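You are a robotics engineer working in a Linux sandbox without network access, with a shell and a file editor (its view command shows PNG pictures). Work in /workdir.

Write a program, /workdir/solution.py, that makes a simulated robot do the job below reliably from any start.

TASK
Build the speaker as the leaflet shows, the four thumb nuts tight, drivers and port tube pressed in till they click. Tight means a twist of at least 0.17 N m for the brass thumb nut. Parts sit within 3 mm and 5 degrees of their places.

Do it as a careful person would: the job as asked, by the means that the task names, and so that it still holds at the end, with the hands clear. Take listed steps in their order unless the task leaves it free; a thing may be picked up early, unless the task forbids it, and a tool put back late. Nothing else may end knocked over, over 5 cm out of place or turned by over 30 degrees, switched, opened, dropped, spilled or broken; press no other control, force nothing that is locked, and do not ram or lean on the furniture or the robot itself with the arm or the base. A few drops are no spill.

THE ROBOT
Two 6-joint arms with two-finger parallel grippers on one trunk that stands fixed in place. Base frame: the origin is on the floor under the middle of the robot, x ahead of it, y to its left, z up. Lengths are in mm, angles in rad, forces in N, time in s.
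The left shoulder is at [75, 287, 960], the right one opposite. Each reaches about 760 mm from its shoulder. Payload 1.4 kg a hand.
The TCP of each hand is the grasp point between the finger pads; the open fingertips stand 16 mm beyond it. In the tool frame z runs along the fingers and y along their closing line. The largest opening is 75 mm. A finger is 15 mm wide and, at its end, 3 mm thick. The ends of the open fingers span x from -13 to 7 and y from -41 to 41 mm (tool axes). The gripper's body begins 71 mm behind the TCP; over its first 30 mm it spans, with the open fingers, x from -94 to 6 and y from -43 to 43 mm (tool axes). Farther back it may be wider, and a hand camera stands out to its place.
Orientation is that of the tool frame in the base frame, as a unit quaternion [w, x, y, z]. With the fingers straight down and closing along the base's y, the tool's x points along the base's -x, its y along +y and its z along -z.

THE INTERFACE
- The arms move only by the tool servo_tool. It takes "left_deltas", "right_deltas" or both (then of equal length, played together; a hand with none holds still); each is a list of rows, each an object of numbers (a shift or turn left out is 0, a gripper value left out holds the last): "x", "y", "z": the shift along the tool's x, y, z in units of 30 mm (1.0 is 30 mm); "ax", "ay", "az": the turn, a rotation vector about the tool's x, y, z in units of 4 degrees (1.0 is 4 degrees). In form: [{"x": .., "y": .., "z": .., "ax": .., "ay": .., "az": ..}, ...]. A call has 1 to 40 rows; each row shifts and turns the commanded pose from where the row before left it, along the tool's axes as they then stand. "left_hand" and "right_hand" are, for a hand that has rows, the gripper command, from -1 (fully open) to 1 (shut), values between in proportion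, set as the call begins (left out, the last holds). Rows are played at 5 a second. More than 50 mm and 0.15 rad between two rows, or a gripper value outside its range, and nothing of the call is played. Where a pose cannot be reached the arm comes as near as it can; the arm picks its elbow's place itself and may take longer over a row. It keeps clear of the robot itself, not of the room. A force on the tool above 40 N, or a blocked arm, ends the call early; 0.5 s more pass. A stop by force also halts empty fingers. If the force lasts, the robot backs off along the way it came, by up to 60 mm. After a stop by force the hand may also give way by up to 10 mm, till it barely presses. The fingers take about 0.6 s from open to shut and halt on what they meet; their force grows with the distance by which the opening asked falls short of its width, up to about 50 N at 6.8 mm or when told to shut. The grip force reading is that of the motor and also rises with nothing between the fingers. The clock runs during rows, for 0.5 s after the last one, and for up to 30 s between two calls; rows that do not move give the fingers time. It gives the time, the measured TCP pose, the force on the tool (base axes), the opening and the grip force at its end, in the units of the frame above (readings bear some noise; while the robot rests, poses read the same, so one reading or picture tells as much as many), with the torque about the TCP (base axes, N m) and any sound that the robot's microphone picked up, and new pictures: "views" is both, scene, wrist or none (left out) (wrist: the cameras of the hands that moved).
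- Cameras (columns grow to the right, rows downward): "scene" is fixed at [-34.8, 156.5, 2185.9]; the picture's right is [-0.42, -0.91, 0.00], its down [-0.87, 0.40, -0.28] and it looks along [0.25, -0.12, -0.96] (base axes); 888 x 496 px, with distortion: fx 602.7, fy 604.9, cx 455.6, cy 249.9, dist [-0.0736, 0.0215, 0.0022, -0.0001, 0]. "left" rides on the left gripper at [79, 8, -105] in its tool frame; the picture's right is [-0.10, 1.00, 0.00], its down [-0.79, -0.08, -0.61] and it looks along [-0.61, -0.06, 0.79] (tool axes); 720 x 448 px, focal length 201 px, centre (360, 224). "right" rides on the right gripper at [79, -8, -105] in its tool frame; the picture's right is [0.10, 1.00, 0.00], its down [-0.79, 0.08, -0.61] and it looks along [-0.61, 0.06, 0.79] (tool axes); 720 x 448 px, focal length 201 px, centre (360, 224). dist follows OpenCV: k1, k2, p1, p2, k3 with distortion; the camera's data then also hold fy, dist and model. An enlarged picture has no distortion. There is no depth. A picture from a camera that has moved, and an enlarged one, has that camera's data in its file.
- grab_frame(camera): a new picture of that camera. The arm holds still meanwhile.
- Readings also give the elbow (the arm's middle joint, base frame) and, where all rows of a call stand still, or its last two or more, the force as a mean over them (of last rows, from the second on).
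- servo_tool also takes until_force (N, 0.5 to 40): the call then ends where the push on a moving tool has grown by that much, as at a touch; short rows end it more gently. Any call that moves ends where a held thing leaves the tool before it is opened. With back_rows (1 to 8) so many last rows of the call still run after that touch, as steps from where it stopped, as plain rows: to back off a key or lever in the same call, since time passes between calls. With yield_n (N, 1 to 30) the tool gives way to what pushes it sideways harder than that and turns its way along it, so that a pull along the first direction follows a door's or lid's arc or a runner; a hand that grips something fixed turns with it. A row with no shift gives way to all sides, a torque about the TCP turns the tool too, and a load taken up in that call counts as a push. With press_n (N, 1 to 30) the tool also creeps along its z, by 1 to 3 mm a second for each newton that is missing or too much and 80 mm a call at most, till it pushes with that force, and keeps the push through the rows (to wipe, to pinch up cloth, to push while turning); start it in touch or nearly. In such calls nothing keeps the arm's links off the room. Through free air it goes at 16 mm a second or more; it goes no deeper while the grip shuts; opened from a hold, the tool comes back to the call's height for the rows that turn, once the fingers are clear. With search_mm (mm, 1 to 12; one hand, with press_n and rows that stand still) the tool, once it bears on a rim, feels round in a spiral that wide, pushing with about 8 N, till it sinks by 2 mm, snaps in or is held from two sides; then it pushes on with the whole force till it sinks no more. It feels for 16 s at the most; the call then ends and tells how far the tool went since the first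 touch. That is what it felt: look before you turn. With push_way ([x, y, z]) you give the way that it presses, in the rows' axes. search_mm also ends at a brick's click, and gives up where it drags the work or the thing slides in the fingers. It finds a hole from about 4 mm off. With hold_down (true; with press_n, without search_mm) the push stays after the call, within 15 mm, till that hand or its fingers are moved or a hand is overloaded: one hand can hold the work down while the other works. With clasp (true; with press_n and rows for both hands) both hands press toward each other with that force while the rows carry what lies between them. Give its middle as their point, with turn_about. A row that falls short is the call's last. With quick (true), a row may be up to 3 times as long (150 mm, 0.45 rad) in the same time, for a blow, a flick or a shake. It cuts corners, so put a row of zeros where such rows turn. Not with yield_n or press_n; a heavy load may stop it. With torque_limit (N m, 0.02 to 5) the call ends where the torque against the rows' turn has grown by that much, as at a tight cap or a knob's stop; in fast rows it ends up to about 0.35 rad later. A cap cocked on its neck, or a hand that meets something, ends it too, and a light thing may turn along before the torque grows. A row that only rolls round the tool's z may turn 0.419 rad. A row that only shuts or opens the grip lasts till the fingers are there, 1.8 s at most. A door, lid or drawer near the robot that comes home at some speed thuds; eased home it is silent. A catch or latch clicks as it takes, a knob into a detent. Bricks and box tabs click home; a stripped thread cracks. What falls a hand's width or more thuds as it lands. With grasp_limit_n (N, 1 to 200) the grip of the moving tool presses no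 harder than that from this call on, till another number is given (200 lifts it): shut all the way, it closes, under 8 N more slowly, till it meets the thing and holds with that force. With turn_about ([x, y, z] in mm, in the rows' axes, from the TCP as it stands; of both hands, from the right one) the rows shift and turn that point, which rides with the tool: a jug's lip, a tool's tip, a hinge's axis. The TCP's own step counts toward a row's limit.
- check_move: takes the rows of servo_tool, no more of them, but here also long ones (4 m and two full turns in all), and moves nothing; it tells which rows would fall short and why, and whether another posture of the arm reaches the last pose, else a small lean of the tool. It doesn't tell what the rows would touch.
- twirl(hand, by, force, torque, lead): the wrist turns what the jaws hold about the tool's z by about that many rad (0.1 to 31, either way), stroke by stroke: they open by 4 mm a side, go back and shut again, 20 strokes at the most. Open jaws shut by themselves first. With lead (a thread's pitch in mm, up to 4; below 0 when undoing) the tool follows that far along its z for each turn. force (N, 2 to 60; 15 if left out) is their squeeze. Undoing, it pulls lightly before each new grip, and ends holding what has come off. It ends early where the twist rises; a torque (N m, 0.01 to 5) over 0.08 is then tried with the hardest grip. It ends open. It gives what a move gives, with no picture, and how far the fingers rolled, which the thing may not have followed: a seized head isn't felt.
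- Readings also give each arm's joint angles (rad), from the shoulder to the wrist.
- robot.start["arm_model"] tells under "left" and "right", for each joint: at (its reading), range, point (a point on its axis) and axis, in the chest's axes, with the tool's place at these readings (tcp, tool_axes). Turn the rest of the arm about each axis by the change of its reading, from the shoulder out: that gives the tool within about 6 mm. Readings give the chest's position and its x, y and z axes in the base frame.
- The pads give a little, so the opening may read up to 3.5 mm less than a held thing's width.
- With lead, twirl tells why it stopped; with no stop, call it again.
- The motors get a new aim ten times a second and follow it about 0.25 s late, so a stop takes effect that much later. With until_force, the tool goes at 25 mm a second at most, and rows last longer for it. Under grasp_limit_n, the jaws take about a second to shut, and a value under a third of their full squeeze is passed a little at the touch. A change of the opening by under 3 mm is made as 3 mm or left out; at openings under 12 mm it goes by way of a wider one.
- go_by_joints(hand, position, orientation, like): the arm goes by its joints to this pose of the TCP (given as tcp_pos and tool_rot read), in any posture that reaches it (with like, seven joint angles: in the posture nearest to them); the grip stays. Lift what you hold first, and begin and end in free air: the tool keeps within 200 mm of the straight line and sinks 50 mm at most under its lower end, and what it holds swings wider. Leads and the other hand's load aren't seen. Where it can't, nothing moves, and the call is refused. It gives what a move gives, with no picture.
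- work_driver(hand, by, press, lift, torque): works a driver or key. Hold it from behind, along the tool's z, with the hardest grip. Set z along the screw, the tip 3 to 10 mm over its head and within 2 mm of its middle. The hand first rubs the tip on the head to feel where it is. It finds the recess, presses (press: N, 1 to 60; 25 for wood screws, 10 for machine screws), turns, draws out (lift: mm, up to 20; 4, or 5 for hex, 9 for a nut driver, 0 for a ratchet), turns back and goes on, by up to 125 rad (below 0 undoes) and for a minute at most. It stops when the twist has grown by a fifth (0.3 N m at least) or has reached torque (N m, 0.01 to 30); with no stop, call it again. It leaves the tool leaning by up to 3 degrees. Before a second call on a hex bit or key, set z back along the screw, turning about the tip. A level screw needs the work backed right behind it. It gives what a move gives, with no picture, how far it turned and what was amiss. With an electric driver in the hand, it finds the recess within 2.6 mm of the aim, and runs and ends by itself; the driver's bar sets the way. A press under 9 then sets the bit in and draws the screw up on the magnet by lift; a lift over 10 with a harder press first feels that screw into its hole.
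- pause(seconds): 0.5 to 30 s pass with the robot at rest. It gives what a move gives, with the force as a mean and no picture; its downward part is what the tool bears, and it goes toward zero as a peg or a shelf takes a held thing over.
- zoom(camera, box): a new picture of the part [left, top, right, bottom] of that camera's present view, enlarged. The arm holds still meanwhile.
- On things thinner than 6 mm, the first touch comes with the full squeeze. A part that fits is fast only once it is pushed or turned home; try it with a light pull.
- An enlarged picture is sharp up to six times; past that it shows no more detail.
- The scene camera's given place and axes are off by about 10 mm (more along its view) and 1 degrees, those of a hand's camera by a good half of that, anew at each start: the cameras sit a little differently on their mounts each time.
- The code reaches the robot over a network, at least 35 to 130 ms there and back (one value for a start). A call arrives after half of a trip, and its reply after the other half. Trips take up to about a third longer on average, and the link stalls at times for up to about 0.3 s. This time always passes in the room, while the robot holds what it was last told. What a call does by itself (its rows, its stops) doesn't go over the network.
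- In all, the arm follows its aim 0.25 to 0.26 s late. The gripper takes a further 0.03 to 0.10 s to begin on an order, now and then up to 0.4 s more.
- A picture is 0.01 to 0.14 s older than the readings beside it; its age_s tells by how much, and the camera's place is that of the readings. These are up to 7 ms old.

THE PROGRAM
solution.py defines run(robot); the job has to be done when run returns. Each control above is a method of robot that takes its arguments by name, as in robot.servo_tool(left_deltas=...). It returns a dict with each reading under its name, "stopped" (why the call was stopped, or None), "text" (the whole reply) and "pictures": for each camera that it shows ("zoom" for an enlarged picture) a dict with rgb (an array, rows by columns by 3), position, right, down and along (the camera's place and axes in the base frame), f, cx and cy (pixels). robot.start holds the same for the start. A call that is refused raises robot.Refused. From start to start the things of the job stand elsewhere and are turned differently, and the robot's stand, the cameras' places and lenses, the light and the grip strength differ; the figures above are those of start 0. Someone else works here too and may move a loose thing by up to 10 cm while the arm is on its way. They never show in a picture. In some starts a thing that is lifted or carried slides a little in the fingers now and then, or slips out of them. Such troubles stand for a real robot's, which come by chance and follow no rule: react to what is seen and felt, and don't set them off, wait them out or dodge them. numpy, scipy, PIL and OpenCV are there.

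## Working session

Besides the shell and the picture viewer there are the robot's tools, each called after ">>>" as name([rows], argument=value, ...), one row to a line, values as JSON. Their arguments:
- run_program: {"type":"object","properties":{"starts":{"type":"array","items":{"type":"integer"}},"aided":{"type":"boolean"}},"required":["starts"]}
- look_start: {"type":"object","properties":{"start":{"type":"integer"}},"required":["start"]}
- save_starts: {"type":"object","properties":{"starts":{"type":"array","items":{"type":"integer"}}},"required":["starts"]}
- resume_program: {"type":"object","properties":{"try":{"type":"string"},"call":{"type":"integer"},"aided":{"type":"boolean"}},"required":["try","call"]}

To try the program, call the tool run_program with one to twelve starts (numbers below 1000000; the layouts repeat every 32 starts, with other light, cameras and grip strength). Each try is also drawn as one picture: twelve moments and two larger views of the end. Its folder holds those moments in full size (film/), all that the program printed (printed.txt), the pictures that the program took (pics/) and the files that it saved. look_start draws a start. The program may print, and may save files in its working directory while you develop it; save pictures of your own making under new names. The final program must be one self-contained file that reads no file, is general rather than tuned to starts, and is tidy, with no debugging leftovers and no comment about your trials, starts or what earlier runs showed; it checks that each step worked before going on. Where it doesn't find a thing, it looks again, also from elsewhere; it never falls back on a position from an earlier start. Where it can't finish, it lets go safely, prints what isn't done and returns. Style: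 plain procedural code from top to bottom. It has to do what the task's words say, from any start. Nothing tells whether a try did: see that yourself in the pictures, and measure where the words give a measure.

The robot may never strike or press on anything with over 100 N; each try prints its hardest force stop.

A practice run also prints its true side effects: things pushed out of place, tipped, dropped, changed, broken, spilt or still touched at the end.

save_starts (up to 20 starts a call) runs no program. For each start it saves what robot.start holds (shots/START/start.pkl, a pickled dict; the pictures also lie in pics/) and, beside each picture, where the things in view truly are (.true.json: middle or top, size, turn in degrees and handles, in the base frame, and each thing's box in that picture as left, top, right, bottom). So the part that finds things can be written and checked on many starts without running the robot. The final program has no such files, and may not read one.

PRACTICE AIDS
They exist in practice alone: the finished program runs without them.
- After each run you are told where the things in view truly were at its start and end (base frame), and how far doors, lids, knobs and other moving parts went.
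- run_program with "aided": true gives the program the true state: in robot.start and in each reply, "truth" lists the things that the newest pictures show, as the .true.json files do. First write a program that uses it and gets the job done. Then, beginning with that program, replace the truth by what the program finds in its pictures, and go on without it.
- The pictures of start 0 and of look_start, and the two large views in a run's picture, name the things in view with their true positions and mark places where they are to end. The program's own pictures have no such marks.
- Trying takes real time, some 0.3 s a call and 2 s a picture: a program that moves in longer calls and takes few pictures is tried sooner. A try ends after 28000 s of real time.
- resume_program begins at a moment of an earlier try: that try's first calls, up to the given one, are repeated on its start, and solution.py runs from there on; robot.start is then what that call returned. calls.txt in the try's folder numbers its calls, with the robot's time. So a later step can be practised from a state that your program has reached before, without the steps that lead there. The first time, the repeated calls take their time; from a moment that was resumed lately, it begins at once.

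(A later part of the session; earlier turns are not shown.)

>>> run_program(starts=[304,305,307,309,311,312,317,320,323,328,340,344], aided=true)

```text
start 304: the program ran to its end; ended at 1310 s after 589 calls; force stops 0; side effects: none; picture: runs/056_start304/film.png
truly, at the start (base frame, mm): speaker cabinet middle [426.0, -41.0, 794.0], turned 22.0 degrees; crossover middle [412.0, 207.0, 767.0], turned 56.0 degrees; window brace middle [393.0, 366.0, 782.0], turned -88.0 degrees; damping pad middle [314.0, 338.0, 768.0], turned 2.0 degrees; damping pad middle [329.0, 191.0, 768.0], turned 141.0 degrees; speaker baffle middle [514.0, 285.0, 768.0], turned -88.0 degrees; woofer middle [454.0, -305.0, 768.0], turned -110.0 degrees; woofer middle [427.0, -427.0, 768.0], turned 179.0 degrees; tweeter middle [332.0, -277.0, 761.0], turned -86.0 degrees; port tube middle [552.0, -374.0, 765.0], turned -46.0 degrees; brass thumb nut middle [559.0, -203.0, 747.0], turned -107.0 degrees; brass thumb nut middle [452.0, -213.0, 747.0], turned -95.0 degrees; brass thumb nut middle [484.0, -475.0, 755.0], turned 34.0 degrees; brass thumb nut middle [421.0, -369.0, 755.0], turned 72.0 degrees; cabinet parts board middle [426.0, 282.0, 753.0], turned -88.0 degrees; driver parts board middle [442.0, -372.0, 746.0], turned -91.0 degrees
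truly, at the end (base frame, mm): speaker cabinet middle [325.0, -14.0, 794.0], turned -90.0 degrees; crossover middle [325.0, 24.0, 769.0], turned -90.0 degrees; window brace middle [325.0, -20.0, 789.0], turned -180.0 degrees; damping pad middle [324.0, -72.0, 775.0], turned -90.0 degrees; damping pad middle [324.0, 74.0, 775.0], turned 90.0 degrees; speaker baffle middle [325.0, -22.0, 831.0], turned -90.0 degrees; woofer middle [325.0, 61.0, 826.0], turned -38.0 degrees; woofer middle [325.0, -53.0, 826.0], turned -154.0 degrees; tweeter middle [325.0, 4.0, 833.0], turned 49.0 degrees; port tube middle [325.0, -114.0, 819.0], turned 47.0 degrees; brass thumb nut middle [285.0, 103.0, 844.0], turned -106.0 degrees; brass thumb nut middle [364.0, -146.0, 844.0], turned 169.0 degrees; brass thumb nut middle [365.0, 102.0, 844.0], turned -83.0 degrees; brass thumb nut middle [284.0, -145.0, 844.0], turned -5.0 degrees; cabinet parts board middle [426.0, 282.0, 753.0], turned -88.0 degrees; driver parts board middle [442.0, -372.0, 746.0], turned -91.0 degrees
The speaker is built.
JUDGE ['damping pad [-2.  -1.  -0.1] y0 t0']
t 1310 real 1554 from 08:54

start 305: the program ran to its end; ended at 1489 s after 664 calls; force stops 0; side effects: none; picture: runs/056_start305/film.png
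truly, at the start (base frame, mm): speaker cabinet middle [379.0, -23.0, 794.0], turned -78.0 degrees; crossover middle [402.0, 231.0, 768.0], turned -119.0 degrees; window brace middle [401.0, 381.0, 782.0], turned -90.0 degrees; damping pad middle [319.0, 309.0, 768.0], turned -102.0 degrees; damping pad middle [320.0, 236.0, 768.0], turned 0.0 degrees; speaker baffle middle [518.0, 295.0, 768.0], turned -90.0 degrees; woofer middle [554.0, -257.0, 768.0], turned 34.0 degrees; woofer middle [505.0, -367.0, 768.0], turned -102.0 degrees; tweeter middle [456.0, -297.0, 761.0], turned -86.0 degrees; port tube middle [359.0, -392.0, 765.0], turned -8.0 degrees; brass thumb nut middle [533.0, -150.0, 747.0], turned 40.0 degrees; brass thumb nut middle [367.0, -278.0, 755.0], turned -13.0 degrees; brass thumb nut middle [300.0, -290.0, 755.0], turned 170.0 degrees; brass thumb nut middle [574.0, -443.0, 755.0], turned 83.0 degrees; cabinet parts board middle [430.0, 296.0, 753.0], turned -90.0 degrees; purple plug middle [552.0, 464.0, 747.0], turned -90.0 degrees
truly, at the end (base frame, mm): speaker cabinet middle [378.0, -23.0, 794.0], turned -78.0 degrees; crossover middle [370.0, 13.0, 769.0], turned -78.0 degrees; window brace middle [380.0, -29.0, 789.0], turned -168.0 degrees; damping pad middle [389.0, -79.0, 775.0], turned -78.0 degrees; damping pad middle [361.0, 60.0, 775.0], turned -79.0 degrees; speaker baffle middle [380.0, -32.0, 831.0], turned -78.0 degrees; woofer middle [363.0, 49.0, 826.0], turned 76.0 degrees; woofer middle [386.0, -62.0, 826.0], turned 124.0 degrees; tweeter middle [375.0, -7.0, 833.0], turned 3.0 degrees; port tube middle [398.0, -122.0, 819.0], turned 43.0 degrees; brass thumb nut middle [444.0, -145.0, 844.0], turned 0.0 degrees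; brass thumb nut middle [316.0, 82.0, 844.0], turned -4.0 degrees; brass thumb nut middle [366.0, -161.0, 844.0], turned 176.0 degrees; brass thumb nut middle [394.0, 98.0, 844.0], turned 115.0 degrees; cabinet parts board middle [431.0, 296.0, 753.0], turned -90.0 degrees; driver parts board middle [445.0, -362.0, 746.0], turned -90.0 degrees
The speaker is built.
JUDGE []
t 1488 real 1639 from 08:54

start 307: the program ran to its end; ended at 1670 s after 724 calls; force stops 0; side effects: none; picture: runs/056_start307/film.png
truly, at the start (base frame, mm): speaker cabinet middle [479.0, 52.0, 794.0], turned 164.0 degrees; crossover middle [405.0, 228.0, 763.0], turned 48.0 degrees; window brace middle [465.0, 467.0, 782.0], turned -90.0 degrees; damping pad middle [381.0, 467.0, 768.0], turned 97.0 degrees; damping pad middle [397.0, 393.0, 768.0], turned -172.0 degrees; speaker baffle middle [583.0, 382.0, 768.0], turned -90.0 degrees; woofer middle [625.0, -101.0, 760.0], turned 176.0 degrees; woofer middle [535.0, -348.0, 768.0], turned 67.0 degrees; tweeter middle [670.0, -192.0, 753.0], turned 30.0 degrees; port tube middle [476.0, -237.0, 765.0], turned 167.0 degrees; brass thumb nut middle [573.0, -226.0, 755.0], turned 124.0 degrees; brass thumb nut middle [469.0, -181.0, 755.0], turned 66.0 degrees; brass thumb nut middle [639.0, -361.0, 755.0], turned -172.0 degrees; brass thumb nut middle [456.0, -313.0, 755.0], turned -115.0 degrees; cabinet parts board middle [495.0, 382.0, 753.0], turned -90.0 degrees; driver parts board middle [495.0, -262.0, 746.0], turned -90.0 degrees
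truly, at the end (base frame, mm): speaker cabinet middle [417.0, 55.0, 794.0], turned -122.0 degrees; crossover middle [437.0, 87.0, 769.0], turned -122.0 degrees; window brace middle [415.0, 50.0, 789.0], turned 147.0 degrees; damping pad middle [387.0, 6.0, 775.0], turned 57.0 degrees; damping pad middle [464.0, 127.0, 775.0], turned 58.0 degrees; speaker baffle middle [413.0, 48.0, 831.0], turned -122.0 degrees; woofer middle [457.0, 118.0, 826.0], turned -131.0 degrees; woofer middle [396.0, 22.0, 826.0], turned 103.0 degrees; tweeter middle [427.0, 70.0, 833.0], turned 73.0 degrees; port tube middle [363.0, -30.0, 819.0], turned -168.0 degrees; brass thumb nut middle [446.0, 175.0, 844.0], turned -118.0 degrees; brass thumb nut middle [380.0, -77.0, 844.0], turned 9.0 degrees; brass thumb nut middle [513.0, 132.0, 844.0], turned 47.0 degrees; brass thumb nut middle [313.0, -35.0, 844.0], turned -118.0 degrees; cabinet parts board middle [495.0, 382.0, 753.0], turned -90.0 degrees
The speaker is built.
JUDGE []
t 1670 real 1844 from 08:54

start 309: the program ran to its end; ended at 1763 s after 852 calls; force stops 0; side effects: none; picture: runs/056_start309/film.png
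truly, at the start (base frame, mm): speaker cabinet middle [370.0, -79.0, 794.0], turned -178.0 degrees; crossover middle [355.0, 94.0, 767.0], turned -108.0 degrees; window brace middle [356.0, 248.0, 782.0], turned -92.0 degrees; damping pad middle [275.0, 226.0, 768.0], turned -2.0 degrees; damping pad middle [278.0, 92.0, 768.0], turned 149.0 degrees; speaker baffle middle [471.0, 158.0, 768.0], turned -92.0 degrees; woofer middle [522.0, -359.0, 768.0], turned 44.0 degrees; woofer middle [325.0, -494.0, 768.0], turned 160.0 degrees; tweeter middle [512.0, -216.0, 753.0], turned -57.0 degrees; port tube middle [377.0, -400.0, 765.0], turned -14.0 degrees; brass thumb nut middle [300.0, -286.0, 755.0], turned 7.0 degrees; brass thumb nut middle [364.0, -220.0, 747.0], turned 44.0 degrees; brass thumb nut middle [518.0, -465.0, 755.0], turned -95.0 degrees; brass thumb nut middle [248.0, -297.0, 755.0], turned -41.0 degrees; driver parts board middle [395.0, -412.0, 746.0], turned -90.0 degrees; purple plug middle [502.0, 414.0, 747.0], turned -90.0 degrees
truly, at the end (base frame, mm): speaker cabinet middle [393.0, -82.0, 794.0], turned -177.0 degrees; crossover middle [430.0, -80.0, 769.0], turned -177.0 degrees; window brace middle [388.0, -82.0, 789.0], turned -87.0 degrees; damping pad middle [336.0, -87.0, 775.0], turned 3.0 degrees; damping pad middle [478.0, -79.0, 775.0], turned -177.0 degrees; speaker baffle middle [386.0, -83.0, 831.0], turned -177.0 degrees; woofer middle [469.0, -78.0, 826.0], turned 75.0 degrees; woofer middle [355.0, -85.0, 826.0], turned -47.0 degrees; tweeter middle [412.0, -81.0, 833.0], turned 53.0 degrees; port tube middle [294.0, -88.0, 819.0], turned -110.0 degrees; brass thumb nut middle [507.0, -36.0, 844.0], turned -79.0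 degrees; brass thumb nut middle [264.0, -129.0, 844.0], turned 14.0 degrees; brass thumb nut middle [511.0, -115.0, 844.0], turned -105.0 degrees; brass thumb nut middle [259.0, -49.0, 844.0], turned 165.0 degrees; driver parts board middle [395.0, -412.0, 746.0], turned -90.0 degrees; blue plug middle [502.0, 444.0, 747.0], turned -90.0 degrees
The speaker is built.
JUDGE ['woofer [-2.1 -0.   1. ] y0 t0', 'woofer [-1.9  1.   1. ] y0 t0', 'tweeter [-2.   0.1  1. ] y0 t0']
t 1763 real 1912 from 08:55

start 311: the program ran to its end; ended at 1543 s after 689 calls; force stops 0; side effects: none; picture: runs/056_start311/film.png
truly, at the start (base frame, mm): speaker cabinet middle [470.0, -86.0, 794.0], turned -93.0 degrees; crossover middle [404.0, 159.0, 768.0], turned -59.0 degrees; window brace middle [408.0, 310.0, 782.0], turned -89.0 degrees; damping pad middle [326.0, 265.0, 768.0], turned 84.0 degrees; damping pad middle [330.0, 163.0, 768.0], turned 1.0 degrees; speaker baffle middle [527.0, 227.0, 768.0], turned -89.0 degrees; woofer middle [337.0, -202.0, 760.0], turned 39.0 degrees; woofer middle [445.0, -522.0, 768.0], turned -10.0 degrees; tweeter middle [435.0, -296.0, 761.0], turned -130.0 degrees; port tube middle [569.0, -520.0, 765.0], turned -78.0 degrees; brass thumb nut middle [628.0, -332.0, 747.0], turned 40.0 degrees; brass thumb nut middle [506.0, -314.0, 755.0], turned -31.0 degrees; brass thumb nut middle [272.0, -427.0, 750.0], turned 22.0 degrees; brass thumb nut middle [417.0, -398.0, 755.0], turned -172.0 degrees; driver parts board middle [443.0, -412.0, 746.0], turned -90.0 degrees; cabinet parts board middle [439.0, 225.0, 753.0], turned -89.0 degrees
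truly, at the end (base frame, mm): speaker cabinet middle [406.0, -70.0, 794.0], turned -73.0 degrees; crossover middle [396.0, -34.0, 769.0], turned -74.0 degrees; window brace middle [407.0, -76.0, 789.0], turned 16.0 degrees; damping pad middle [423.0, -125.0, 775.0], turned -74.0 degrees; damping pad middle [383.0, 13.0, 775.0], turned -74.0 degrees; speaker baffle middle [409.0, -78.0, 831.0], turned -73.0 degrees; woofer middle [385.0, 2.0, 826.0], turned -156.0 degrees; woofer middle [418.0, -108.0, 826.0], turned 36.0 degrees; tweeter middle [401.0, -53.0, 833.0], turned 92.0 degrees; port tube middle [435.0, -166.0, 819.0], turned 137.0 degrees; brass thumb nut middle [405.0, -208.0, 844.0], turned 45.0 degrees; brass thumb nut middle [482.0, -185.0, 844.0], turned 33.0 degrees; brass thumb nut middle [411.0, 53.0, 844.0], turned -15.0 degrees; brass thumb nut middle [335.0, 30.0, 844.0], turned -62.0 degrees; driver parts board middle [443.0, -412.0, 746.0], turned -90.0 degrees; cabinet parts board middle [439.0, 226.0, 753.0], turned -89.0 degrees
The speaker is built.
JUDGE ['damping pad [-0.1  2.3 -0.1] y-1 t0']
t 1542 real 1684 from 08:55

start 312: the program ran to its end; ended at 1334 s after 600 calls; force stops 0; side effects: none; picture: runs/056_start312/film.png
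truly, at the start (base frame, mm): speaker cabinet middle [538.0, -33.0, 794.0], turned -174.0 degrees; crossover middle [526.0, 158.0, 766.0], turned -2.0 degrees; window brace middle [515.0, 317.0, 782.0], turned -90.0 degrees; damping pad middle [444.0, 337.0, 768.0], turned -127.0 degrees; damping pad middle [445.0, 204.0, 768.0], turned -39.0 degrees; speaker baffle middle [633.0, 232.0, 768.0], turned -90.0 degrees; woofer middle [581.0, -198.0, 760.0], turned 107.0 degrees; woofer middle [653.0, -492.0, 768.0], turned 127.0 degrees; tweeter middle [451.0, -245.0, 753.0], turned 88.0 degrees; port tube middle [560.0, -425.0, 765.0], turned -11.0 degrees; brass thumb nut middle [511.0, -256.0, 747.0], turned -176.0 degrees; brass thumb nut middle [534.0, -357.0, 755.0], turned 62.0 degrees; brass thumb nut middle [486.0, -538.0, 755.0], turned -168.0 degrees; brass thumb nut middle [610.0, -409.0, 755.0], turned -123.0 degrees; cabinet parts board middle [545.0, 232.0, 753.0], turned -90.0 degrees; purple plug middle [652.0, 414.0, 747.0], turned -90.0 degrees
truly, at the end (base frame, mm): speaker cabinet middle [419.0, -59.0, 794.0], turned -90.0 degrees; crossover middle [418.0, -22.0, 769.0], turned -90.0 degrees; window brace middle [418.0, -64.0, 789.0], turned -180.0 degrees; damping pad middle [418.0, -116.0, 775.0], turned -91.0 degrees; damping pad middle [417.0, 27.0, 775.0], turned -89.0 degrees; speaker baffle middle [419.0, -67.0, 831.0], turned -90.0 degrees; woofer middle [419.0, 16.0, 826.0], turned 131.0 degrees; woofer middle [419.0, -98.0, 826.0], turned -157.0 degrees; tweeter middle [419.0, -41.0, 833.0], turned 103.0 degrees; port tube middle [420.0, -159.0, 819.0], turned -25.0 degrees; brass thumb nut middle [459.0, -191.0, 844.0], turned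 -122.0 degrees; brass thumb nut middle [378.0, 57.0, 844.0], turned 27.0 degrees; brass thumb nut middle [458.0, 57.0, 844.0], turned -130.0 degrees; brass thumb nut middle [379.0, -191.0, 844.0], turned 110.0 degrees
The speaker is built.
JUDGE []
t 1333 real 1498 from 08:54

start 317: the program ran to its end; ended at 1633 s after 724 calls; force stops 0; side effects: none; picture: runs/056_start317/film.png
truly, at the start (base frame, mm): speaker cabinet middle [470.0, 117.0, 794.0], turned 86.0 degrees; crossover middle [357.0, 308.0, 766.0], turned 92.0 degrees; window brace middle [357.0, 529.0, 782.0], turned -91.0 degrees; damping pad middle [271.0, 538.0, 768.0], turned 135.0 degrees; damping pad middle [273.0, 339.0, 768.0], turned 0.0 degrees; speaker baffle middle [473.0, 443.0, 768.0], turned -91.0 degrees; woofer middle [338.0, -18.0, 760.0], turned 136.0 degrees; woofer middle [414.0, -314.0, 768.0], turned -74.0 degrees; tweeter middle [359.0, -157.0, 761.0], turned 136.0 degrees; port tube middle [506.0, -180.0, 765.0], turned 151.0 degrees; brass thumb nut middle [480.0, -51.0, 751.0], turned 178.0 degrees; brass thumb nut middle [419.0, -128.0, 755.0], turned -122.0 degrees; brass thumb nut middle [252.0, -188.0, 755.0], turned 152.0 degrees; brass thumb nut middle [330.0, -319.0, 755.0], turned -78.0 degrees; driver parts board middle [395.0, -212.0, 746.0], turned -90.0 degrees; cabinet parts board middle [386.0, 444.0, 753.0], turned -91.0 degrees
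truly, at the end (base frame, mm): speaker cabinet middle [396.0, 200.0, 794.0], turned -178.0 degrees; crossover middle [433.0, 202.0, 769.0], turned -178.0 degrees; window brace middle [391.0, 201.0, 789.0], turned 92.0 degrees; damping pad middle [337.0, 199.0, 775.0], turned 2.0 degrees; damping pad middle [483.0, 204.0, 775.0], turned 2.0 degrees; speaker baffle middle [388.0, 201.0, 831.0], turned -178.0 degrees; woofer middle [471.0, 203.0, 826.0], turned 131.0 degrees; woofer middle [357.0, 200.0, 826.0], turned 29.0 degrees; tweeter middle [414.0, 201.0, 833.0], turned -17.0 degrees; port tube middle [296.0, 198.0, 819.0], turned 2.0 degrees; brass thumb nut middle [266.0, 156.0, 844.0], turned 135.0 degrees; brass thumb nut middle [511.0, 244.0, 844.0], turned -151.0 degrees; brass thumb nut middle [263.0, 236.0, 844.0], turned -76.0 degrees; brass thumb nut middle [514.0, 164.0, 844.0], turned -31.0 degrees; cabinet parts board middle [386.0, 444.0, 753.0], turned -91.0 degrees; driver parts board middle [395.0, -212.0, 746.0], turned -90.0 degrees
The speaker is built.
JUDGE []
t 1633 real 1854 from 08:54

start 320: the program ran to its end; ended at 2024 s after 918 calls; force stops 0; side effects: none; picture: runs/056_start320/film.png
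truly, at the start (base frame, mm): speaker cabinet middle [454.0, 77.0, 794.0], turned -23.0 degrees; crossover middle [404.0, 330.0, 770.0], turned -93.0 degrees; window brace middle [410.0, 450.0, 782.0], turned -93.0 degrees; damping pad middle [304.0, 425.0, 768.0], turned -1.0 degrees; damping pad middle [333.0, 296.0, 768.0], turned -48.0 degrees; speaker baffle middle [524.0, 359.0, 768.0], turned -93.0 degrees; woofer middle [582.0, -135.0, 768.0], turned 2.0 degrees; woofer middle [354.0, -269.0, 768.0], turned -169.0 degrees; tweeter middle [392.0, -106.0, 761.0], turned -171.0 degrees; port tube middle [560.0, -326.0, 765.0], turned 170.0 degrees; brass thumb nut middle [493.0, -86.0, 755.0], turned 40.0 degrees; brass thumb nut middle [510.0, -184.0, 755.0], turned 102.0 degrees; brass thumb nut middle [384.0, -332.0, 755.0], turned -133.0 degrees; brass thumb nut middle [445.0, -208.0, 755.0], turned -19.0 degrees; driver parts board middle [445.0, -212.0, 746.0], turned -90.0 degrees; cabinet parts board middle [436.0, 363.0, 753.0], turned -93.0 degrees
truly, at the end (base frame, mm): speaker cabinet middle [397.0, 131.0, 794.0], turned -14.0 degrees; crossover middle [362.0, 140.0, 769.0], turned -14.0 degrees; window brace middle [403.0, 129.0, 789.0], turned 76.0 degrees; damping pad middle [453.0, 117.0, 775.0], turned 166.0 degrees; damping pad middle [315.0, 153.0, 775.0], turned -15.0 degrees; speaker baffle middle [405.0, 129.0, 831.0], turned -14.0 degrees; woofer middle [325.0, 149.0, 826.0], turned 45.0 degrees; woofer middle [435.0, 121.0, 826.0], turned -39.0 degrees; tweeter middle [380.0, 135.0, 833.0], turned -158.0 degrees; port tube middle [494.0, 107.0, 819.0], turned -58.0 degrees; brass thumb nut middle [275.0, 121.0, 844.0], turned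 -33.0 degrees; brass thumb nut middle [535.0, 138.0, 844.0], turned 104.0 degrees; brass thumb nut middle [295.0, 198.0, 844.0], turned 0.0 degrees; brass thumb nut middle [516.0, 60.0, 844.0], turned 38.0 degrees; cabinet parts board middle [436.0, 363.0, 753.0], turned -93.0 degrees
The speaker is built.
JUDGE []
t 2023 real 2123 from 08:54

start 323: the program ran to its end; ended at 1500 s after 698 calls; force stops 0; side effects: none; picture: runs/056_start323/film.png
truly, at the start (base frame, mm): speaker cabinet middle [411.0, 36.0, 794.0], turned 30.0 degrees; crossover middle [431.0, 254.0, 762.0], turned 18.0 degrees; window brace middle [415.0, 429.0, 782.0], turned -90.0 degrees; damping pad middle [336.0, 420.0, 768.0], turned 112.0 degrees; damping pad middle [349.0, 327.0, 768.0], turned -27.0 degrees; speaker baffle middle [533.0, 344.0, 768.0], turned -90.0 degrees; woofer middle [312.0, -216.0, 768.0], turned 1.0 degrees; woofer middle [316.0, -394.0, 768.0], turned 1.0 degrees; tweeter middle [543.0, -280.0, 761.0], turned -161.0 degrees; port tube middle [461.0, -339.0, 765.0], turned -43.0 degrees; brass thumb nut middle [473.0, -199.0, 755.0], turned 163.0 degrees; brass thumb nut middle [424.0, -145.0, 747.0], turned -53.0 degrees; brass thumb nut middle [360.0, -322.0, 755.0], turned 179.0 degrees; brass thumb nut middle [610.0, -331.0, 750.0], turned -149.0 degrees; driver parts board middle [440.0, -324.0, 746.0], turned -92.0 degrees; cabinet parts board middle [445.0, 344.0, 753.0], turned -90.0 degrees
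truly, at the end (base frame, mm): speaker cabinet middle [342.0, 61.0, 794.0], turned -88.0 degrees; crossover middle [340.0, 98.0, 769.0], turned -88.0 degrees; window brace middle [342.0, 55.0, 789.0], turned -177.0 degrees; damping pad middle [344.0, 4.0, 775.0], turned 92.0 degrees; damping pad middle [338.0, 146.0, 775.0], turned -88.0 degrees; speaker baffle middle [342.0, 53.0, 831.0], turned -88.0 degrees; woofer middle [339.0, 136.0, 826.0], turned -148.0 degrees; woofer middle [343.0, 22.0, 826.0], turned 146.0 degrees; tweeter middle [341.0, 79.0, 833.0], turned -146.0 degrees; port tube middle [345.0, -39.0, 819.0], turned 117.0 degrees; brass thumb nut middle [298.0, 176.0, 844.0], turned -180.0 degrees; brass thumb nut middle [386.0, -69.0, 844.0], turned -8.0 degrees; brass thumb nut middle [306.0, -72.0, 844.0], turned -73.0 degrees; brass thumb nut middle [378.0, 178.0, 844.0], turned -45.0 degrees; cabinet parts board middle [445.0, 344.0, 753.0], turned -90.0 degrees; driver parts board middle [440.0, -324.0, 746.0], turned -92.0 degrees
The speaker is built.
JUDGE []
t 1500 real 1686 from 08:54

start 328: the program ran to its end; ended at 1739 s after 764 calls; force stops 0; side effects: none; picture: runs/056_start328/film.png
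truly, at the start (base frame, mm): speaker cabinet middle [493.0, 88.0, 794.0], turned -173.0 degrees; crossover middle [431.0, 221.0, 761.0], turned 14.0 degrees; window brace middle [448.0, 471.0, 782.0], turned -86.0 degrees; damping pad middle [368.0, 488.0, 768.0], turned -114.0 degrees; damping pad middle [362.0, 349.0, 768.0], turned 96.0 degrees; speaker baffle middle [572.0, 395.0, 768.0], turned -86.0 degrees; woofer middle [585.0, -146.0, 768.0], turned 38.0 degrees; woofer middle [510.0, -253.0, 768.0], turned 30.0 degrees; tweeter middle [390.0, -69.0, 753.0], turned -114.0 degrees; port tube middle [484.0, -355.0, 765.0], turned -119.0 degrees; brass thumb nut middle [527.0, -71.0, 747.0], turned 173.0 degrees; brass thumb nut middle [481.0, -170.0, 755.0], turned 56.0 degrees; brass thumb nut middle [652.0, -296.0, 755.0], turned 51.0 degrees; brass thumb nut middle [591.0, -251.0, 755.0], turned 175.0 degrees; cabinet parts board middle [484.0, 389.0, 753.0], turned -86.0 degrees; driver parts board middle [506.0, -262.0, 746.0], turned -90.0 degrees
truly, at the end (base frame, mm): speaker cabinet middle [468.0, 98.0, 794.0], turned -122.0 degrees; crossover middle [488.0, 129.0, 769.0], turned -122.0 degrees; window brace middle [464.0, 93.0, 789.0], turned 149.0 degrees; damping pad middle [437.0, 50.0, 775.0], turned -122.0 degrees; damping pad middle [513.0, 171.0, 775.0], turned 58.0 degrees; speaker baffle middle [464.0, 91.0, 831.0], turned -122.0 degrees; woofer middle [508.0, 161.0, 826.0], turned 86.0 degrees; woofer middle [447.0, 64.0, 826.0], turned 56.0 degrees; tweeter middle [477.0, 113.0, 833.0], turned 113.0 degrees; port tube middle [415.0, 13.0, 819.0], turned -3.0 degrees; brass thumb nut middle [432.0, -36.0, 844.0], turned 147.0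 degrees; brass thumb nut middle [496.0, 217.0, 844.0], turned 132.0 degrees; brass thumb nut middle [564.0, 175.0, 844.0], turned 33.0 degrees; brass thumb nut middle [364.0, 7.0, 844.0], turned 168.0 degrees; cabinet parts board middle [484.0, 389.0, 753.0], turned -86.0 degrees
The speaker is built.
JUDGE []
t 1738 real 1852 from 08:55

start 340: the program ran to its end; ended at 1344 s after 607 calls; force stops 0; side effects: none; picture: runs/056_start340/film.png
truly, at the start (base frame, mm): speaker cabinet middle [378.0, -33.0, 794.0], turned -14.0 degrees; crossover middle [333.0, 260.0, 767.0], turned 76.0 degrees; window brace middle [346.0, 417.0, 782.0], turned -92.0 degrees; damping pad middle [276.0, 350.0, 768.0], turned -169.0 degrees; damping pad middle [261.0, 275.0, 768.0], turned -2.0 degrees; speaker baffle middle [461.0, 327.0, 768.0], turned -92.0 degrees; woofer middle [513.0, -231.0, 768.0], turned -23.0 degrees; woofer middle [350.0, -374.0, 768.0], turned 14.0 degrees; tweeter middle [423.0, -230.0, 761.0], turned 179.0 degrees; port tube middle [475.0, -331.0, 765.0], turned 73.0 degrees; brass thumb nut middle [273.0, -269.0, 755.0], turned -104.0 degrees; brass thumb nut middle [319.0, -208.0, 755.0], turned 5.0 degrees; brass thumb nut middle [317.0, -455.0, 755.0], turned -74.0 degrees; brass thumb nut middle [489.0, -401.0, 755.0], turned -65.0 degrees; driver parts board middle [382.0, -333.0, 746.0], turned -89.0 degrees; cabinet parts board middle [373.0, 331.0, 753.0], turned -92.0 degrees
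truly, at the end (base frame, mm): speaker cabinet middle [335.0, 27.0, 794.0], turned -90.0 degrees; crossover middle [335.0, 64.0, 769.0], turned -91.0 degrees; window brace middle [336.0, 21.0, 789.0], turned 180.0 degrees; damping pad middle [335.0, -30.0, 775.0], turned -90.0 degrees; damping pad middle [335.0, 115.0, 775.0], turned 90.0 degrees; speaker baffle middle [336.0, 19.0, 831.0], turned -90.0 degrees; woofer middle [337.0, 102.0, 826.0], turned 9.0 degrees; woofer middle [336.0, -12.0, 826.0], turned 18.0 degrees; tweeter middle [336.0, 45.0, 833.0], turned -159.0 degrees; port tube middle [336.0, -73.0, 819.0], turned 178.0 degrees; brass thumb nut middle [296.0, 144.0, 844.0], turned 104.0 degrees; brass thumb nut middle [375.0, -105.0, 844.0], turned -22.0 degrees; brass thumb nut middle [295.0, -104.0, 844.0], turned -99.0 degrees; brass thumb nut middle [376.0, 143.0, 844.0], turned 18.0 degrees; cabinet parts board middle [373.0, 331.0, 753.0], turned -92.0 degrees; driver parts board middle [382.0, -333.0, 746.0], turned -89.0 degrees
The speaker is built.
JUDGE ['woofer [-1.  2.  1.] y0 t0']
t 1343 real 1522 from 08:54

start 344: the program ran to its end; ended at 1425 s after 618 calls; force stops 0; side effects: none; picture: runs/056_start344/film.png
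truly, at the start (base frame, mm): speaker cabinet middle [538.0, -33.0, 794.0], turned -174.0 degrees; crossover middle [526.0, 158.0, 766.0], turned -2.0 degrees; window brace middle [515.0, 317.0, 782.0], turned -90.0 degrees; damping pad middle [444.0, 337.0, 768.0], turned -127.0 degrees; damping pad middle [445.0, 204.0, 768.0], turned -39.0 degrees; speaker baffle middle [633.0, 232.0, 768.0], turned -90.0 degrees; woofer middle [581.0, -198.0, 760.0], turned 107.0 degrees; woofer middle [653.0, -492.0, 768.0], turned 127.0 degrees; tweeter middle [451.0, -245.0, 753.0], turned 88.0 degrees; port tube middle [560.0, -425.0, 765.0], turned -11.0 degrees; brass thumb nut middle [511.0, -256.0, 747.0], turned -176.0 degrees; brass thumb nut middle [534.0, -357.0, 755.0], turned 62.0 degrees; brass thumb nut middle [486.0, -538.0, 755.0], turned -168.0 degrees; brass thumb nut middle [610.0, -409.0, 755.0], turned -123.0 degrees; cabinet parts board middle [545.0, 232.0, 753.0], turned -90.0 degrees; driver parts board middle [552.0, -434.0, 746.0], turned -91.0 degrees
truly, at the end (base frame, mm): speaker cabinet middle [416.0, -59.0, 794.0], turned -90.0 degrees; crossover middle [416.0, -23.0, 769.0], turned -90.0 degrees; window brace middle [417.0, -66.0, 789.0], turned 180.0 degrees; damping pad middle [416.0, -117.0, 775.0], turned -90.0 degrees; damping pad middle [416.0, 27.0, 775.0], turned -90.0 degrees; speaker baffle middle [417.0, -68.0, 831.0], turned -90.0 degrees; woofer middle [417.0, 15.0, 826.0], turned 135.0 degrees; woofer middle [416.0, -99.0, 826.0], turned 89.0 degrees; tweeter middle [417.0, -42.0, 833.0], turned 106.0 degrees; port tube middle [416.0, -160.0, 819.0], turned -106.0 degrees; brass thumb nut middle [456.0, -191.0, 844.0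], turned 148.0 degrees; brass thumb nut middle [376.0, 57.0, 844.0], turned -129.0 degrees; brass thumb nut middle [456.0, 57.0, 844.0], turned -151.0 degrees; brass thumb nut middle [376.0, -191.0, 844.0], turned -137.0 degrees
The speaker is built.
JUDGE []
t 1424 real 1570 from 08:55
```

```bash
cd /workdir; python3 dev/sumry.py 056
```

```text
056_start304: CAl CRl. PAl. PAl. BRl. BAl.5 NUr.. NUr~ NUr.. NUr... NUr.... T T T T WOr.P WOr.P TWr.P TUr> TUr.P <#588 The speaker is built.> 1310s
056_start305: CRl. PAl.. PAl.. BRl.... BAl.. NUr.8 NUr... NUr.7 NUr.. T T T T WOr.P WOr <#521 r6 (right hand): held thing left tool; com> (#521 lost WO) LC+ WOr>+ WOl.P TWr.P TUr> TUr.P <#663 The speaker is built.> 1489s
056_start307: CAl CRl> CRl. PAl. PAl. BRl. BAl... NUr.. NUr> NUl.7 NUr.. NUr> NUl... T T T T WOr> <#510 r6 (right hand): held thing left tool; com> (#510 lost WO) LC+ WOr>+ WOl.P+ WOr.P TWr> TWl.P TUr> TUr> TUr.P <#723 The speaker is built.> 1670s
056_start309: CAr CRr. PAr <#83 damping pad has slid in hand> L PAr. <#115 damping pad is off its place> L PAr. PAl... BRl... BAl.. NUr.. NUr.30 NUr.. NUr.9 T T T T WOr.P WOr.P TWr.P TUr> TUr.15pP <#851 The speaker is built.> 1763s
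056_start311: CAr CRl.. PAl.6 PAl> PAr.. BRl.8 BAl... NUr.... NUr.. NUr.. NUr>~ NUr> NUr.. T T T T WOr.P WOr <#561 r6 (right hand): held thing left tool; com> (#561 lost WO) LC--+ WOr.P TWr.P TUr> TUr.P <#688 The speaker is built.> 1542s
056_start312: CAr CRl. PAl. PAl... BRl. BAl. NUr.. NUr... NUr> NUr... NUr... T T T T WOr.P WOr> WOr.P TWr.P TUr> TUr.P <#599 The speaker is built.> 1334s
056_start317: CAl CRl. PAl. PAl. BRl.. BAl. NUl> NUl.. NUr> NUl.7 NUr> NUl.... NUr> NUl.. T T T T WOl.P WOr> WOl.P TWr> TWl..P TUr> TUr> TUl....P <#723 The speaker is built.> 1633s
056_start320: CAl CRl. PAl. <#94 damping pad is off its place> L PAl. <#120 damping pad is off its place> L PAl. <#145 damping pad is off its place> L PAr. PAl. <#193 damping pad is off its place> L PAl. <#219 damping pad is off its place> L PAl. <#244 damping pad is off its place> L PAl. <#269 damping pad is off its place> L PAl. BRl.5 BAl. NUr> NUr> NUl.. NUl.. NUr> NUl.7 NUr> NUl.. T T T T WOr..P WOr> WOl.P TWl.P TUr> TUr> TUl.P <#917 The speaker is built.> 2024s
056_start323: CAl CRl. PAl. <#95 damping pad is off its place> L PAl. PAl. BRl... BAl. NUr.5 NUr.9 NUr.. NUr>~ NUr> NUl.. T T T T WOr.P WOr.P TWr.P TUr> TUr.15P <#697 The speaker is built.> 1500s
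056_start328: CAl CRl> CRl. PAl. PAl. BRl.8 BAl. NUr.. NUr> NUl.17 NUr.. NUr> NUl... T T T T WOr> WOl.P WOr.P TWl..P TUr> TUr> TUl...P <#763 The speaker is built.> 1738s
056_start340: CAl CRl. PAl. PAl. BRl.. BAl. NUr.8 NUr... NUr.. NUr> NUl~ NUl... T T T T WOr.P WOr.P TWr.P TUr> TUr..P <#606 The speaker is built.> 1344s
056_start344: CAr CRl... PAl. PAl.. BRl.. BAl.... NUr.. NUr... NUr.. NUr.5 T T T T WOr.P WOr> WOr.P TWr..P TUr> TUr.P <#617 The speaker is built.> 1425s
```

```bash
cd /workdir; cat src/a_geometry.py src/b_kinematics.py src/c_shapes.py
```

```text
"""Builds the speaker kit. Lengths are in mm; a pose is a 4 x 4 matrix in the base frame."""
from functools import lru_cache
from types import SimpleNamespace

import cv2
import numpy as np
from scipy import ndimage
from scipy.optimize import least_squares
from scipy.spatial import ConvexHull
from scipy.spatial.transform import Rotation

HANDS = ('left', 'right')
TABLE = 740.0
UP = np.array([0.0, 0.0, 1.0])

cell = SimpleNamespace()


class Record(SimpleNamespace):
    """Named values; a record is equal only to itself."""
    __eq__, __ne__, __hash__ = object.__eq__, object.__ne__, object.__hash__


class Trouble(Exception):
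    """An attempt did not work; another one may."""


class Defeat(Exception):
    """The job cannot be finished."""


# A fit or a plan that has nothing to go on ends in one of the standard errors.
SETBACKS = (Trouble, ValueError, IndexError, cv2.error)


# ---------------------------------------------------------------- geometry

def unit(v):
    v = np.asarray(v, float)
    return v / np.maximum(np.linalg.norm(v, axis=-1, keepdims=True), 1e-9)


def shift(x=0.0, y=0.0, z=0.0):
    at = np.stack(np.broadcast_arrays(x, y, z), -1)
    pose = np.tile(np.eye(4), at.shape[:-1] + (1, 1))
    pose[..., :3, 3] = at
    return pose


def spin(axis, degrees):
    angle = np.radians(degrees)
    i, j = {'x': (1, 2), 'y': (2, 0), 'z': (0, 1)}[axis]
    pose = np.tile(np.eye(4), np.shape(angle) + (1, 1))
    pose[..., i, i] = pose[..., j, j] = np.cos(angle)
    pose[..., j, i], pose[..., i, j] = np.sin(angle), -np.sin(angle)
    return pose


def frame(at, axes):
    pose = shift(*at)
    pose[:3, :3] = Rotation.from_matrix(axes).as_matrix()
    return pose


def inv(pose):
    return np.linalg.inv(pose)


def apply(pose, points):
    points = np.asarray(points, float)
    if points.ndim == 1:
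        return pose[..., :3, :3] @ points + pose[..., :3, 3]
    return points @ np.swapaxes(pose[..., :3, :3], -1, -2) + pose[..., None, :3, 3]


def nudge(pose, twist):
    """The pose, shifted by twist[:3] and turned about its own origin by the rotation vector twist[3:] (rad)."""
    moved = shift(*(pose[:3, 3] + twist[:3]))
    moved[:3, :3] = Rotation.from_rotvec(twist[3:]).as_matrix() @ pose[:3, :3]
    return moved


def twist_between(a, b):
    turn = b[..., :3, :3] @ np.swapaxes(a[..., :3, :3], -1, -2)
    return np.concatenate([b[..., :3, 3] - a[..., :3, 3], Rotation.from_matrix(turn).as_rotvec()], -1)


def gap(a, b):
    """Distance (mm) and angle (degrees) between two poses."""
    twist = twist_between(a, b)
    return np.linalg.norm(twist[..., :3], axis=-1), np.degrees(np.linalg.norm(twist[..., 3:], axis=-1))


def heading(pose):
    return np.degrees(np.arctan2(pose[..., 1, 0], pose[..., 0, 0]))


def level(pose, z):
    return shift(*pose[:2, 3], z) @ spin('z', heading(pose))


def product(*families):
    """Every product of one pose from each family."""
    poses = np.eye(4)[None]
    for family in families:
        poses = (poses[:, None] @ np.reshape(family, (-1, 4, 4))).reshape(-1, 4, 4)
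    return poses


# ---------------------------------------------------------------- the arms

FEET = {'left': shift(60, 300, 960), 'right': shift(60, -300, 960)}
UPPER_ARM, FOREARM, CRANK, WRIST = 264.0, 252.3, 13.75, 74.0
WRIST_TO_TCP = np.array([44.3, 0.0, 166.3])
JOINT_LOW = np.array([-140.0, -88.0, 42.0, -88.0, -88.0, -118.0])
JOINT_HIGH = np.array([140.0, 118.0, 175.0, 88.0, 88.0, 118.0])

# What the readings do not know: 6 joint offsets (degrees), the sag of 4 joints (degrees per metre of lever),
# the foot's shift and lean, and the camera's shift and turn on its mount.
FLAWS_USUAL = np.r_[np.zeros(6), 2.5, -3.0, 12.5, 13.0, np.zeros(11)]
FLAWS_SPREAD = np.r_[np.full(6, 2.5), 2.0, 2.0, 2.5, 2.5, 4.0, 4.0, 4.0, 0.5, 0.5, 4.0, 4.0, 8.0, 0.5, 0.5, 0.5]


def links(joints):
    """Frames at the shoulder, elbow, wrist bend, wrist swing and TCP, from the arm's foot."""
    q = np.moveaxis(joints, -1, 0)
    shoulder = spin('z', -q[0]) @ shift(20) @ spin('y', q[1])
    elbow = shoulder @ shift(z=UPPER_ARM) @ spin('y', q[2] - CRANK)
    bend = elbow @ shift(z=FOREARM) @ spin('y', q[3] + CRANK)
    swing = bend @ shift(z=WRIST) @ spin('x', -q[4])
    return shoulder, elbow, bend, swing, swing @ spin('z', -q[5]) @ shift(*WRIST_TO_TCP)


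def solve_joints(tool, straightest=CRANK):
    """Joint angles (degrees) for tool poses given from the arm's foot. An arm that is too short keeps the height and stays closer in."""
    wrist = apply(tool, -WRIST_TO_TCP)
    azimuth = np.degrees(np.arctan2(wrist[..., 1], wrist[..., 0]))
    axes = spin('z', -azimuth) @ tool
    pitch = np.arctan2(axes[..., 0, 2], axes[..., 2, 2]) % (2 * np.pi)
    out = np.hypot(wrist[..., 0], wrist[..., 1]) - 20 - WRIST * np.sin(pitch)
    up = wrist[..., 2] - WRIST * np.cos(pitch)
    longest = abs(UPPER_ARM + FOREARM * np.exp(1j * np.radians(straightest - CRANK)))
    out = np.minimum(out, np.sqrt(np.maximum(longest ** 2 - up ** 2, 0)))
    fold = np.arccos(np.clip((out ** 2 + up ** 2 - UPPER_ARM ** 2 - FOREARM ** 2) / (2 * UPPER_ARM * FOREARM), -1, 1))
    lean = np.arctan2(out, up) - np.arctan2(FOREARM * np.sin(fold), UPPER_ARM + FOREARM * np.cos(fold))
    swing, roll = np.arcsin(np.clip(axes[..., 1, 2], -1, 1)), -np.arctan2(axes[..., 1, 0], axes[..., 1, 1])
    joints = np.degrees(np.stack([np.radians(-azimuth), lean, fold, pitch - lean - fold, swing, roll], -1))
    return joints + (0, 0, CRANK, -CRANK, 0, 0)


def joint_errors(flaws, joints):
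    *hinges, tool = links(joints)
    weight_at = apply(tool, np.array([-44.0, 0.0, -110.0]))
    axes = [hinge[..., :3, 1] for hinge in hinges[:3]] + [-hinges[3][..., :3, 0]]
    errors = np.zeros(np.shape(joints)) + flaws[:6]
    for j, (hinge, axis) in enumerate(zip(hinges, axes)):
        errors[..., j + 1] += flaws[6 + j] * np.cross(axis, hinge[..., :3, 3] - weight_at)[..., 2] / 1000
    return errors


def true_foot(hand, flaws):
    return nudge(FEET[hand], np.r_[flaws[10:13], np.radians(flaws[13:15]), 0])


def true_tool(hand, flaws, read):
    joints = solve_joints(inv(FEET[hand]) @ read)
    return true_foot(hand, flaws) @ links(joints + joint_errors(flaws, joints))[-1]


def true_mount(hand, flaws):
    return nudge(cell.mounts[hand], np.r_[flaws[15:18], np.radians(flaws[18:])])


def true_camera(hand, flaws, told):
    return true_tool(hand, flaws, told @ inv(cell.mounts[hand])) @ true_mount(hand, flaws)


def joints_for(hand, tool, straightest=CRANK):
    """The joint readings at which the tool truly stands at these poses."""
    flaws = cell.flaws[hand]
    joints = solve_joints(inv(true_foot(hand, flaws)) @ tool, straightest + flaws[2])
    return joints - joint_errors(flaws, joints - flaws[:6])


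def tool_for(hand, joints):
    flaws = cell.flaws[hand]
    return true_foot(hand, flaws) @ links(joints + joint_errors(flaws, joints))[-1]


def leeway(hand, tool):
    """Degrees between the joints and their nearest stop at these poses."""
    joints = joints_for(hand, tool)
    return np.minimum(joints - JOINT_LOW, JOINT_HIGH - joints).min(-1)


# ---------------------------------------------------------------- shapes
# A solid is convex and is given by its corners. An edge point is a place and a direction.

def block(x0, x1, y0, y1, z0, z1):
    return np.array([(x, y, z) for x in (x0, x1) for y in (y0, y1) for z in (z0, z1)], float)


def rounded(x, y, z, radius):
    """A block about the origin with rounded edges."""
    bulge = radius * (unit(block(0, 1, 0, 1, 0, 1)[1:]) - 1)
    return np.vstack([((x, y, z) + bulge) * signs for signs in block(-1, 1, -1, 1, -1, 1)])


def ring(radius, z, x=0.0, y=0.0, count=48):
    a = np.arange(count) * 2 * np.pi / count
    return np.c_[x + radius * np.cos(a), y + radius * np.sin(a), np.full(count, z), -np.sin(a), np.cos(a), 0 * a]


def drum(radius, z0, z1, x=0.0, y=0.0):
    return np.vstack([ring(radius, z, x, y)[:, :3] for z in (z0, z1)])


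def lathe(*profile):
    """A round solid from pairs of a radius and a height."""
    return np.vstack([ring(radius, z)[:, :3] for radius, z in profile])


def loop(corners, step=3.0):
    """Evenly spaced edge points round a closed polygon."""
    corners = np.vstack([corners, corners[:1]]).astype(float)
    sides = np.diff(corners, axis=0)
    ends = np.r_[0, np.cumsum(np.linalg.norm(sides, axis=1))]
    along = np.arange(step / 2, ends[-1], step)
    side = np.searchsorted(ends, along) - 1
    return np.c_[corners[side] + (along - ends[side])[:, None] * unit(sides[side]), unit(sides[side])]


def rectangle(x, y, z, step):
    return loop([(-x, -y, z), (x, -y, z), (x, y, z), (-x, y, z)], step)


def flip(edges):
    return edges * (1, 1, 1, -1, -1, -1)


def planes_of(solids):
    """The faces of each solid, as rows of an outward normal and an offset."""
    faces = [np.unique(ConvexHull(solid).equations.round(4), axis=0) for solid in solids]
    return np.array([np.resize(planes, (max(map(len, faces)), 4)) for planes in faces], 'float32')


def crossings(points, eye, planes, inset):
    """Where the lines from the points (0) to the eye (1) enter and leave each solid."""
    outside = np.einsum('nk,spk->nsp', np.float32(points), planes[..., :3], optimize=True) + planes[..., 3] + np.float32(inset)
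    rate = planes[..., :3] @ np.float32(eye) + planes[..., 3] + np.float32(inset) - outside
    at = -outside / np.where(rate == 0, np.float32(1e-6), rate)
    return np.where(rate < 0, at, -np.inf).max(-1), np.where(rate >= 0, at, np.inf).min(-1)


def outline(solid, eye, step=2.0):
    """The edge points at which a solid stands out against its background."""
    along = unit(solid.mean(0) - eye)
    right = unit(np.cross(along, (0.31, 0.53, 0.79)))
    flat = (solid - eye) @ np.c_[right, np.cross(right, along)] / np.maximum((solid - eye) @ along, 5)[:, None]
    return loop(solid[cv2.convexHull(np.float32(flat * 1000), returnPoints=False)[:, 0]], step)


def joint_outline(kind, eye, step=2.0):
    """The outline of a thing's first two solids, taken together."""
    parts = [outline(solid, eye, step) for solid in kind.solids[:2]]
    return np.vstack([edges[np.greater(*crossings(edges[:, :3], eye, kind.planes[other, None], 0.1))[:, 0]]
                      for edges, other in zip(parts, (1, 0))])


def skin(solids, step):
    """Points on the solids' surfaces."""
    points = []
    for solid in solids:
        for a, b, c in solid[ConvexHull(solid).simplices]:
            n = int(max(np.linalg.norm(v) for v in (b - a, c - a, c - b)) * 1.5 / step) + 1
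            u, v = np.triu_indices(n + 1)
            points.append(a + np.outer(u, b - a) / n + np.outer(n - v, c - a) / n)
    points = np.vstack([solid for solid in solids if len(solid) < 30] + points)
    return points[np.unique(np.round(points / step), axis=0, return_index=True)[1]]


# Sections of a finger: height along the tool's z, back edge, thickness.
FINGER = [(16, -6, 3.2), (-11, -28, 7.6), (-34, -53, 17.5), (-44, -94, 21), (-62, -94, 25)]
HAND_BODY = [block(-96, 8, -48, 48, -105, -59), block(66, 98, -17, 17, -135, -101), block(-20, 70, -8, 8, -135, -115)]
WRIST_BODY = [block(-76, -12, -32, 32, -200, -105)]


def fingers(opening):
    sections = [block(back, 6, opening / 2, opening / 2 + thick, z, z)[::2] for z, back, thick in FINGER]
    return [np.vstack(pair) * (1, side, 1) for side in (1, -1) for pair in zip(sections, sections[1:])]


FINGER_POINTS = skin(fingers(0)[:4], 5.0)
BODY_POINTS = np.vstack([skin(HAND_BODY, 9.0), skin(WRIST_BODY, 18.0)])
MOTOR_POINTS = skin([block(-92, -20, -29, 29, WRIST - 29, WRIST + 29)], 14.0)


def hand_points(opening):
    finger = FINGER_POINTS + (0, opening / 2, 0)
    return np.vstack([finger, finger * (1, -1, 1), BODY_POINTS])


def fingertip_edges(opening):
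    """The outline of both fingertips as the hand's own camera sees it."""
    corners = np.array([(6, 11.5, -20), (6, 7.6, -11), (6, 3.2, 15.2), (6, 2.5, 16), (6, 0.4, 15.6), (-6, 0, 15.5), (-17, 0, 2), (-26, 0, -12)])
    edges = loop(corners + (0, opening / 2, 0), 0.7)
    edges = edges[:np.argmin(np.linalg.norm(edges[:, :3] - corners[-1] - (0, opening / 2, 0), axis=1))]
    return np.vstack([edges, flip(edges * (1, -1, 1, 1, -1, 1))])
```

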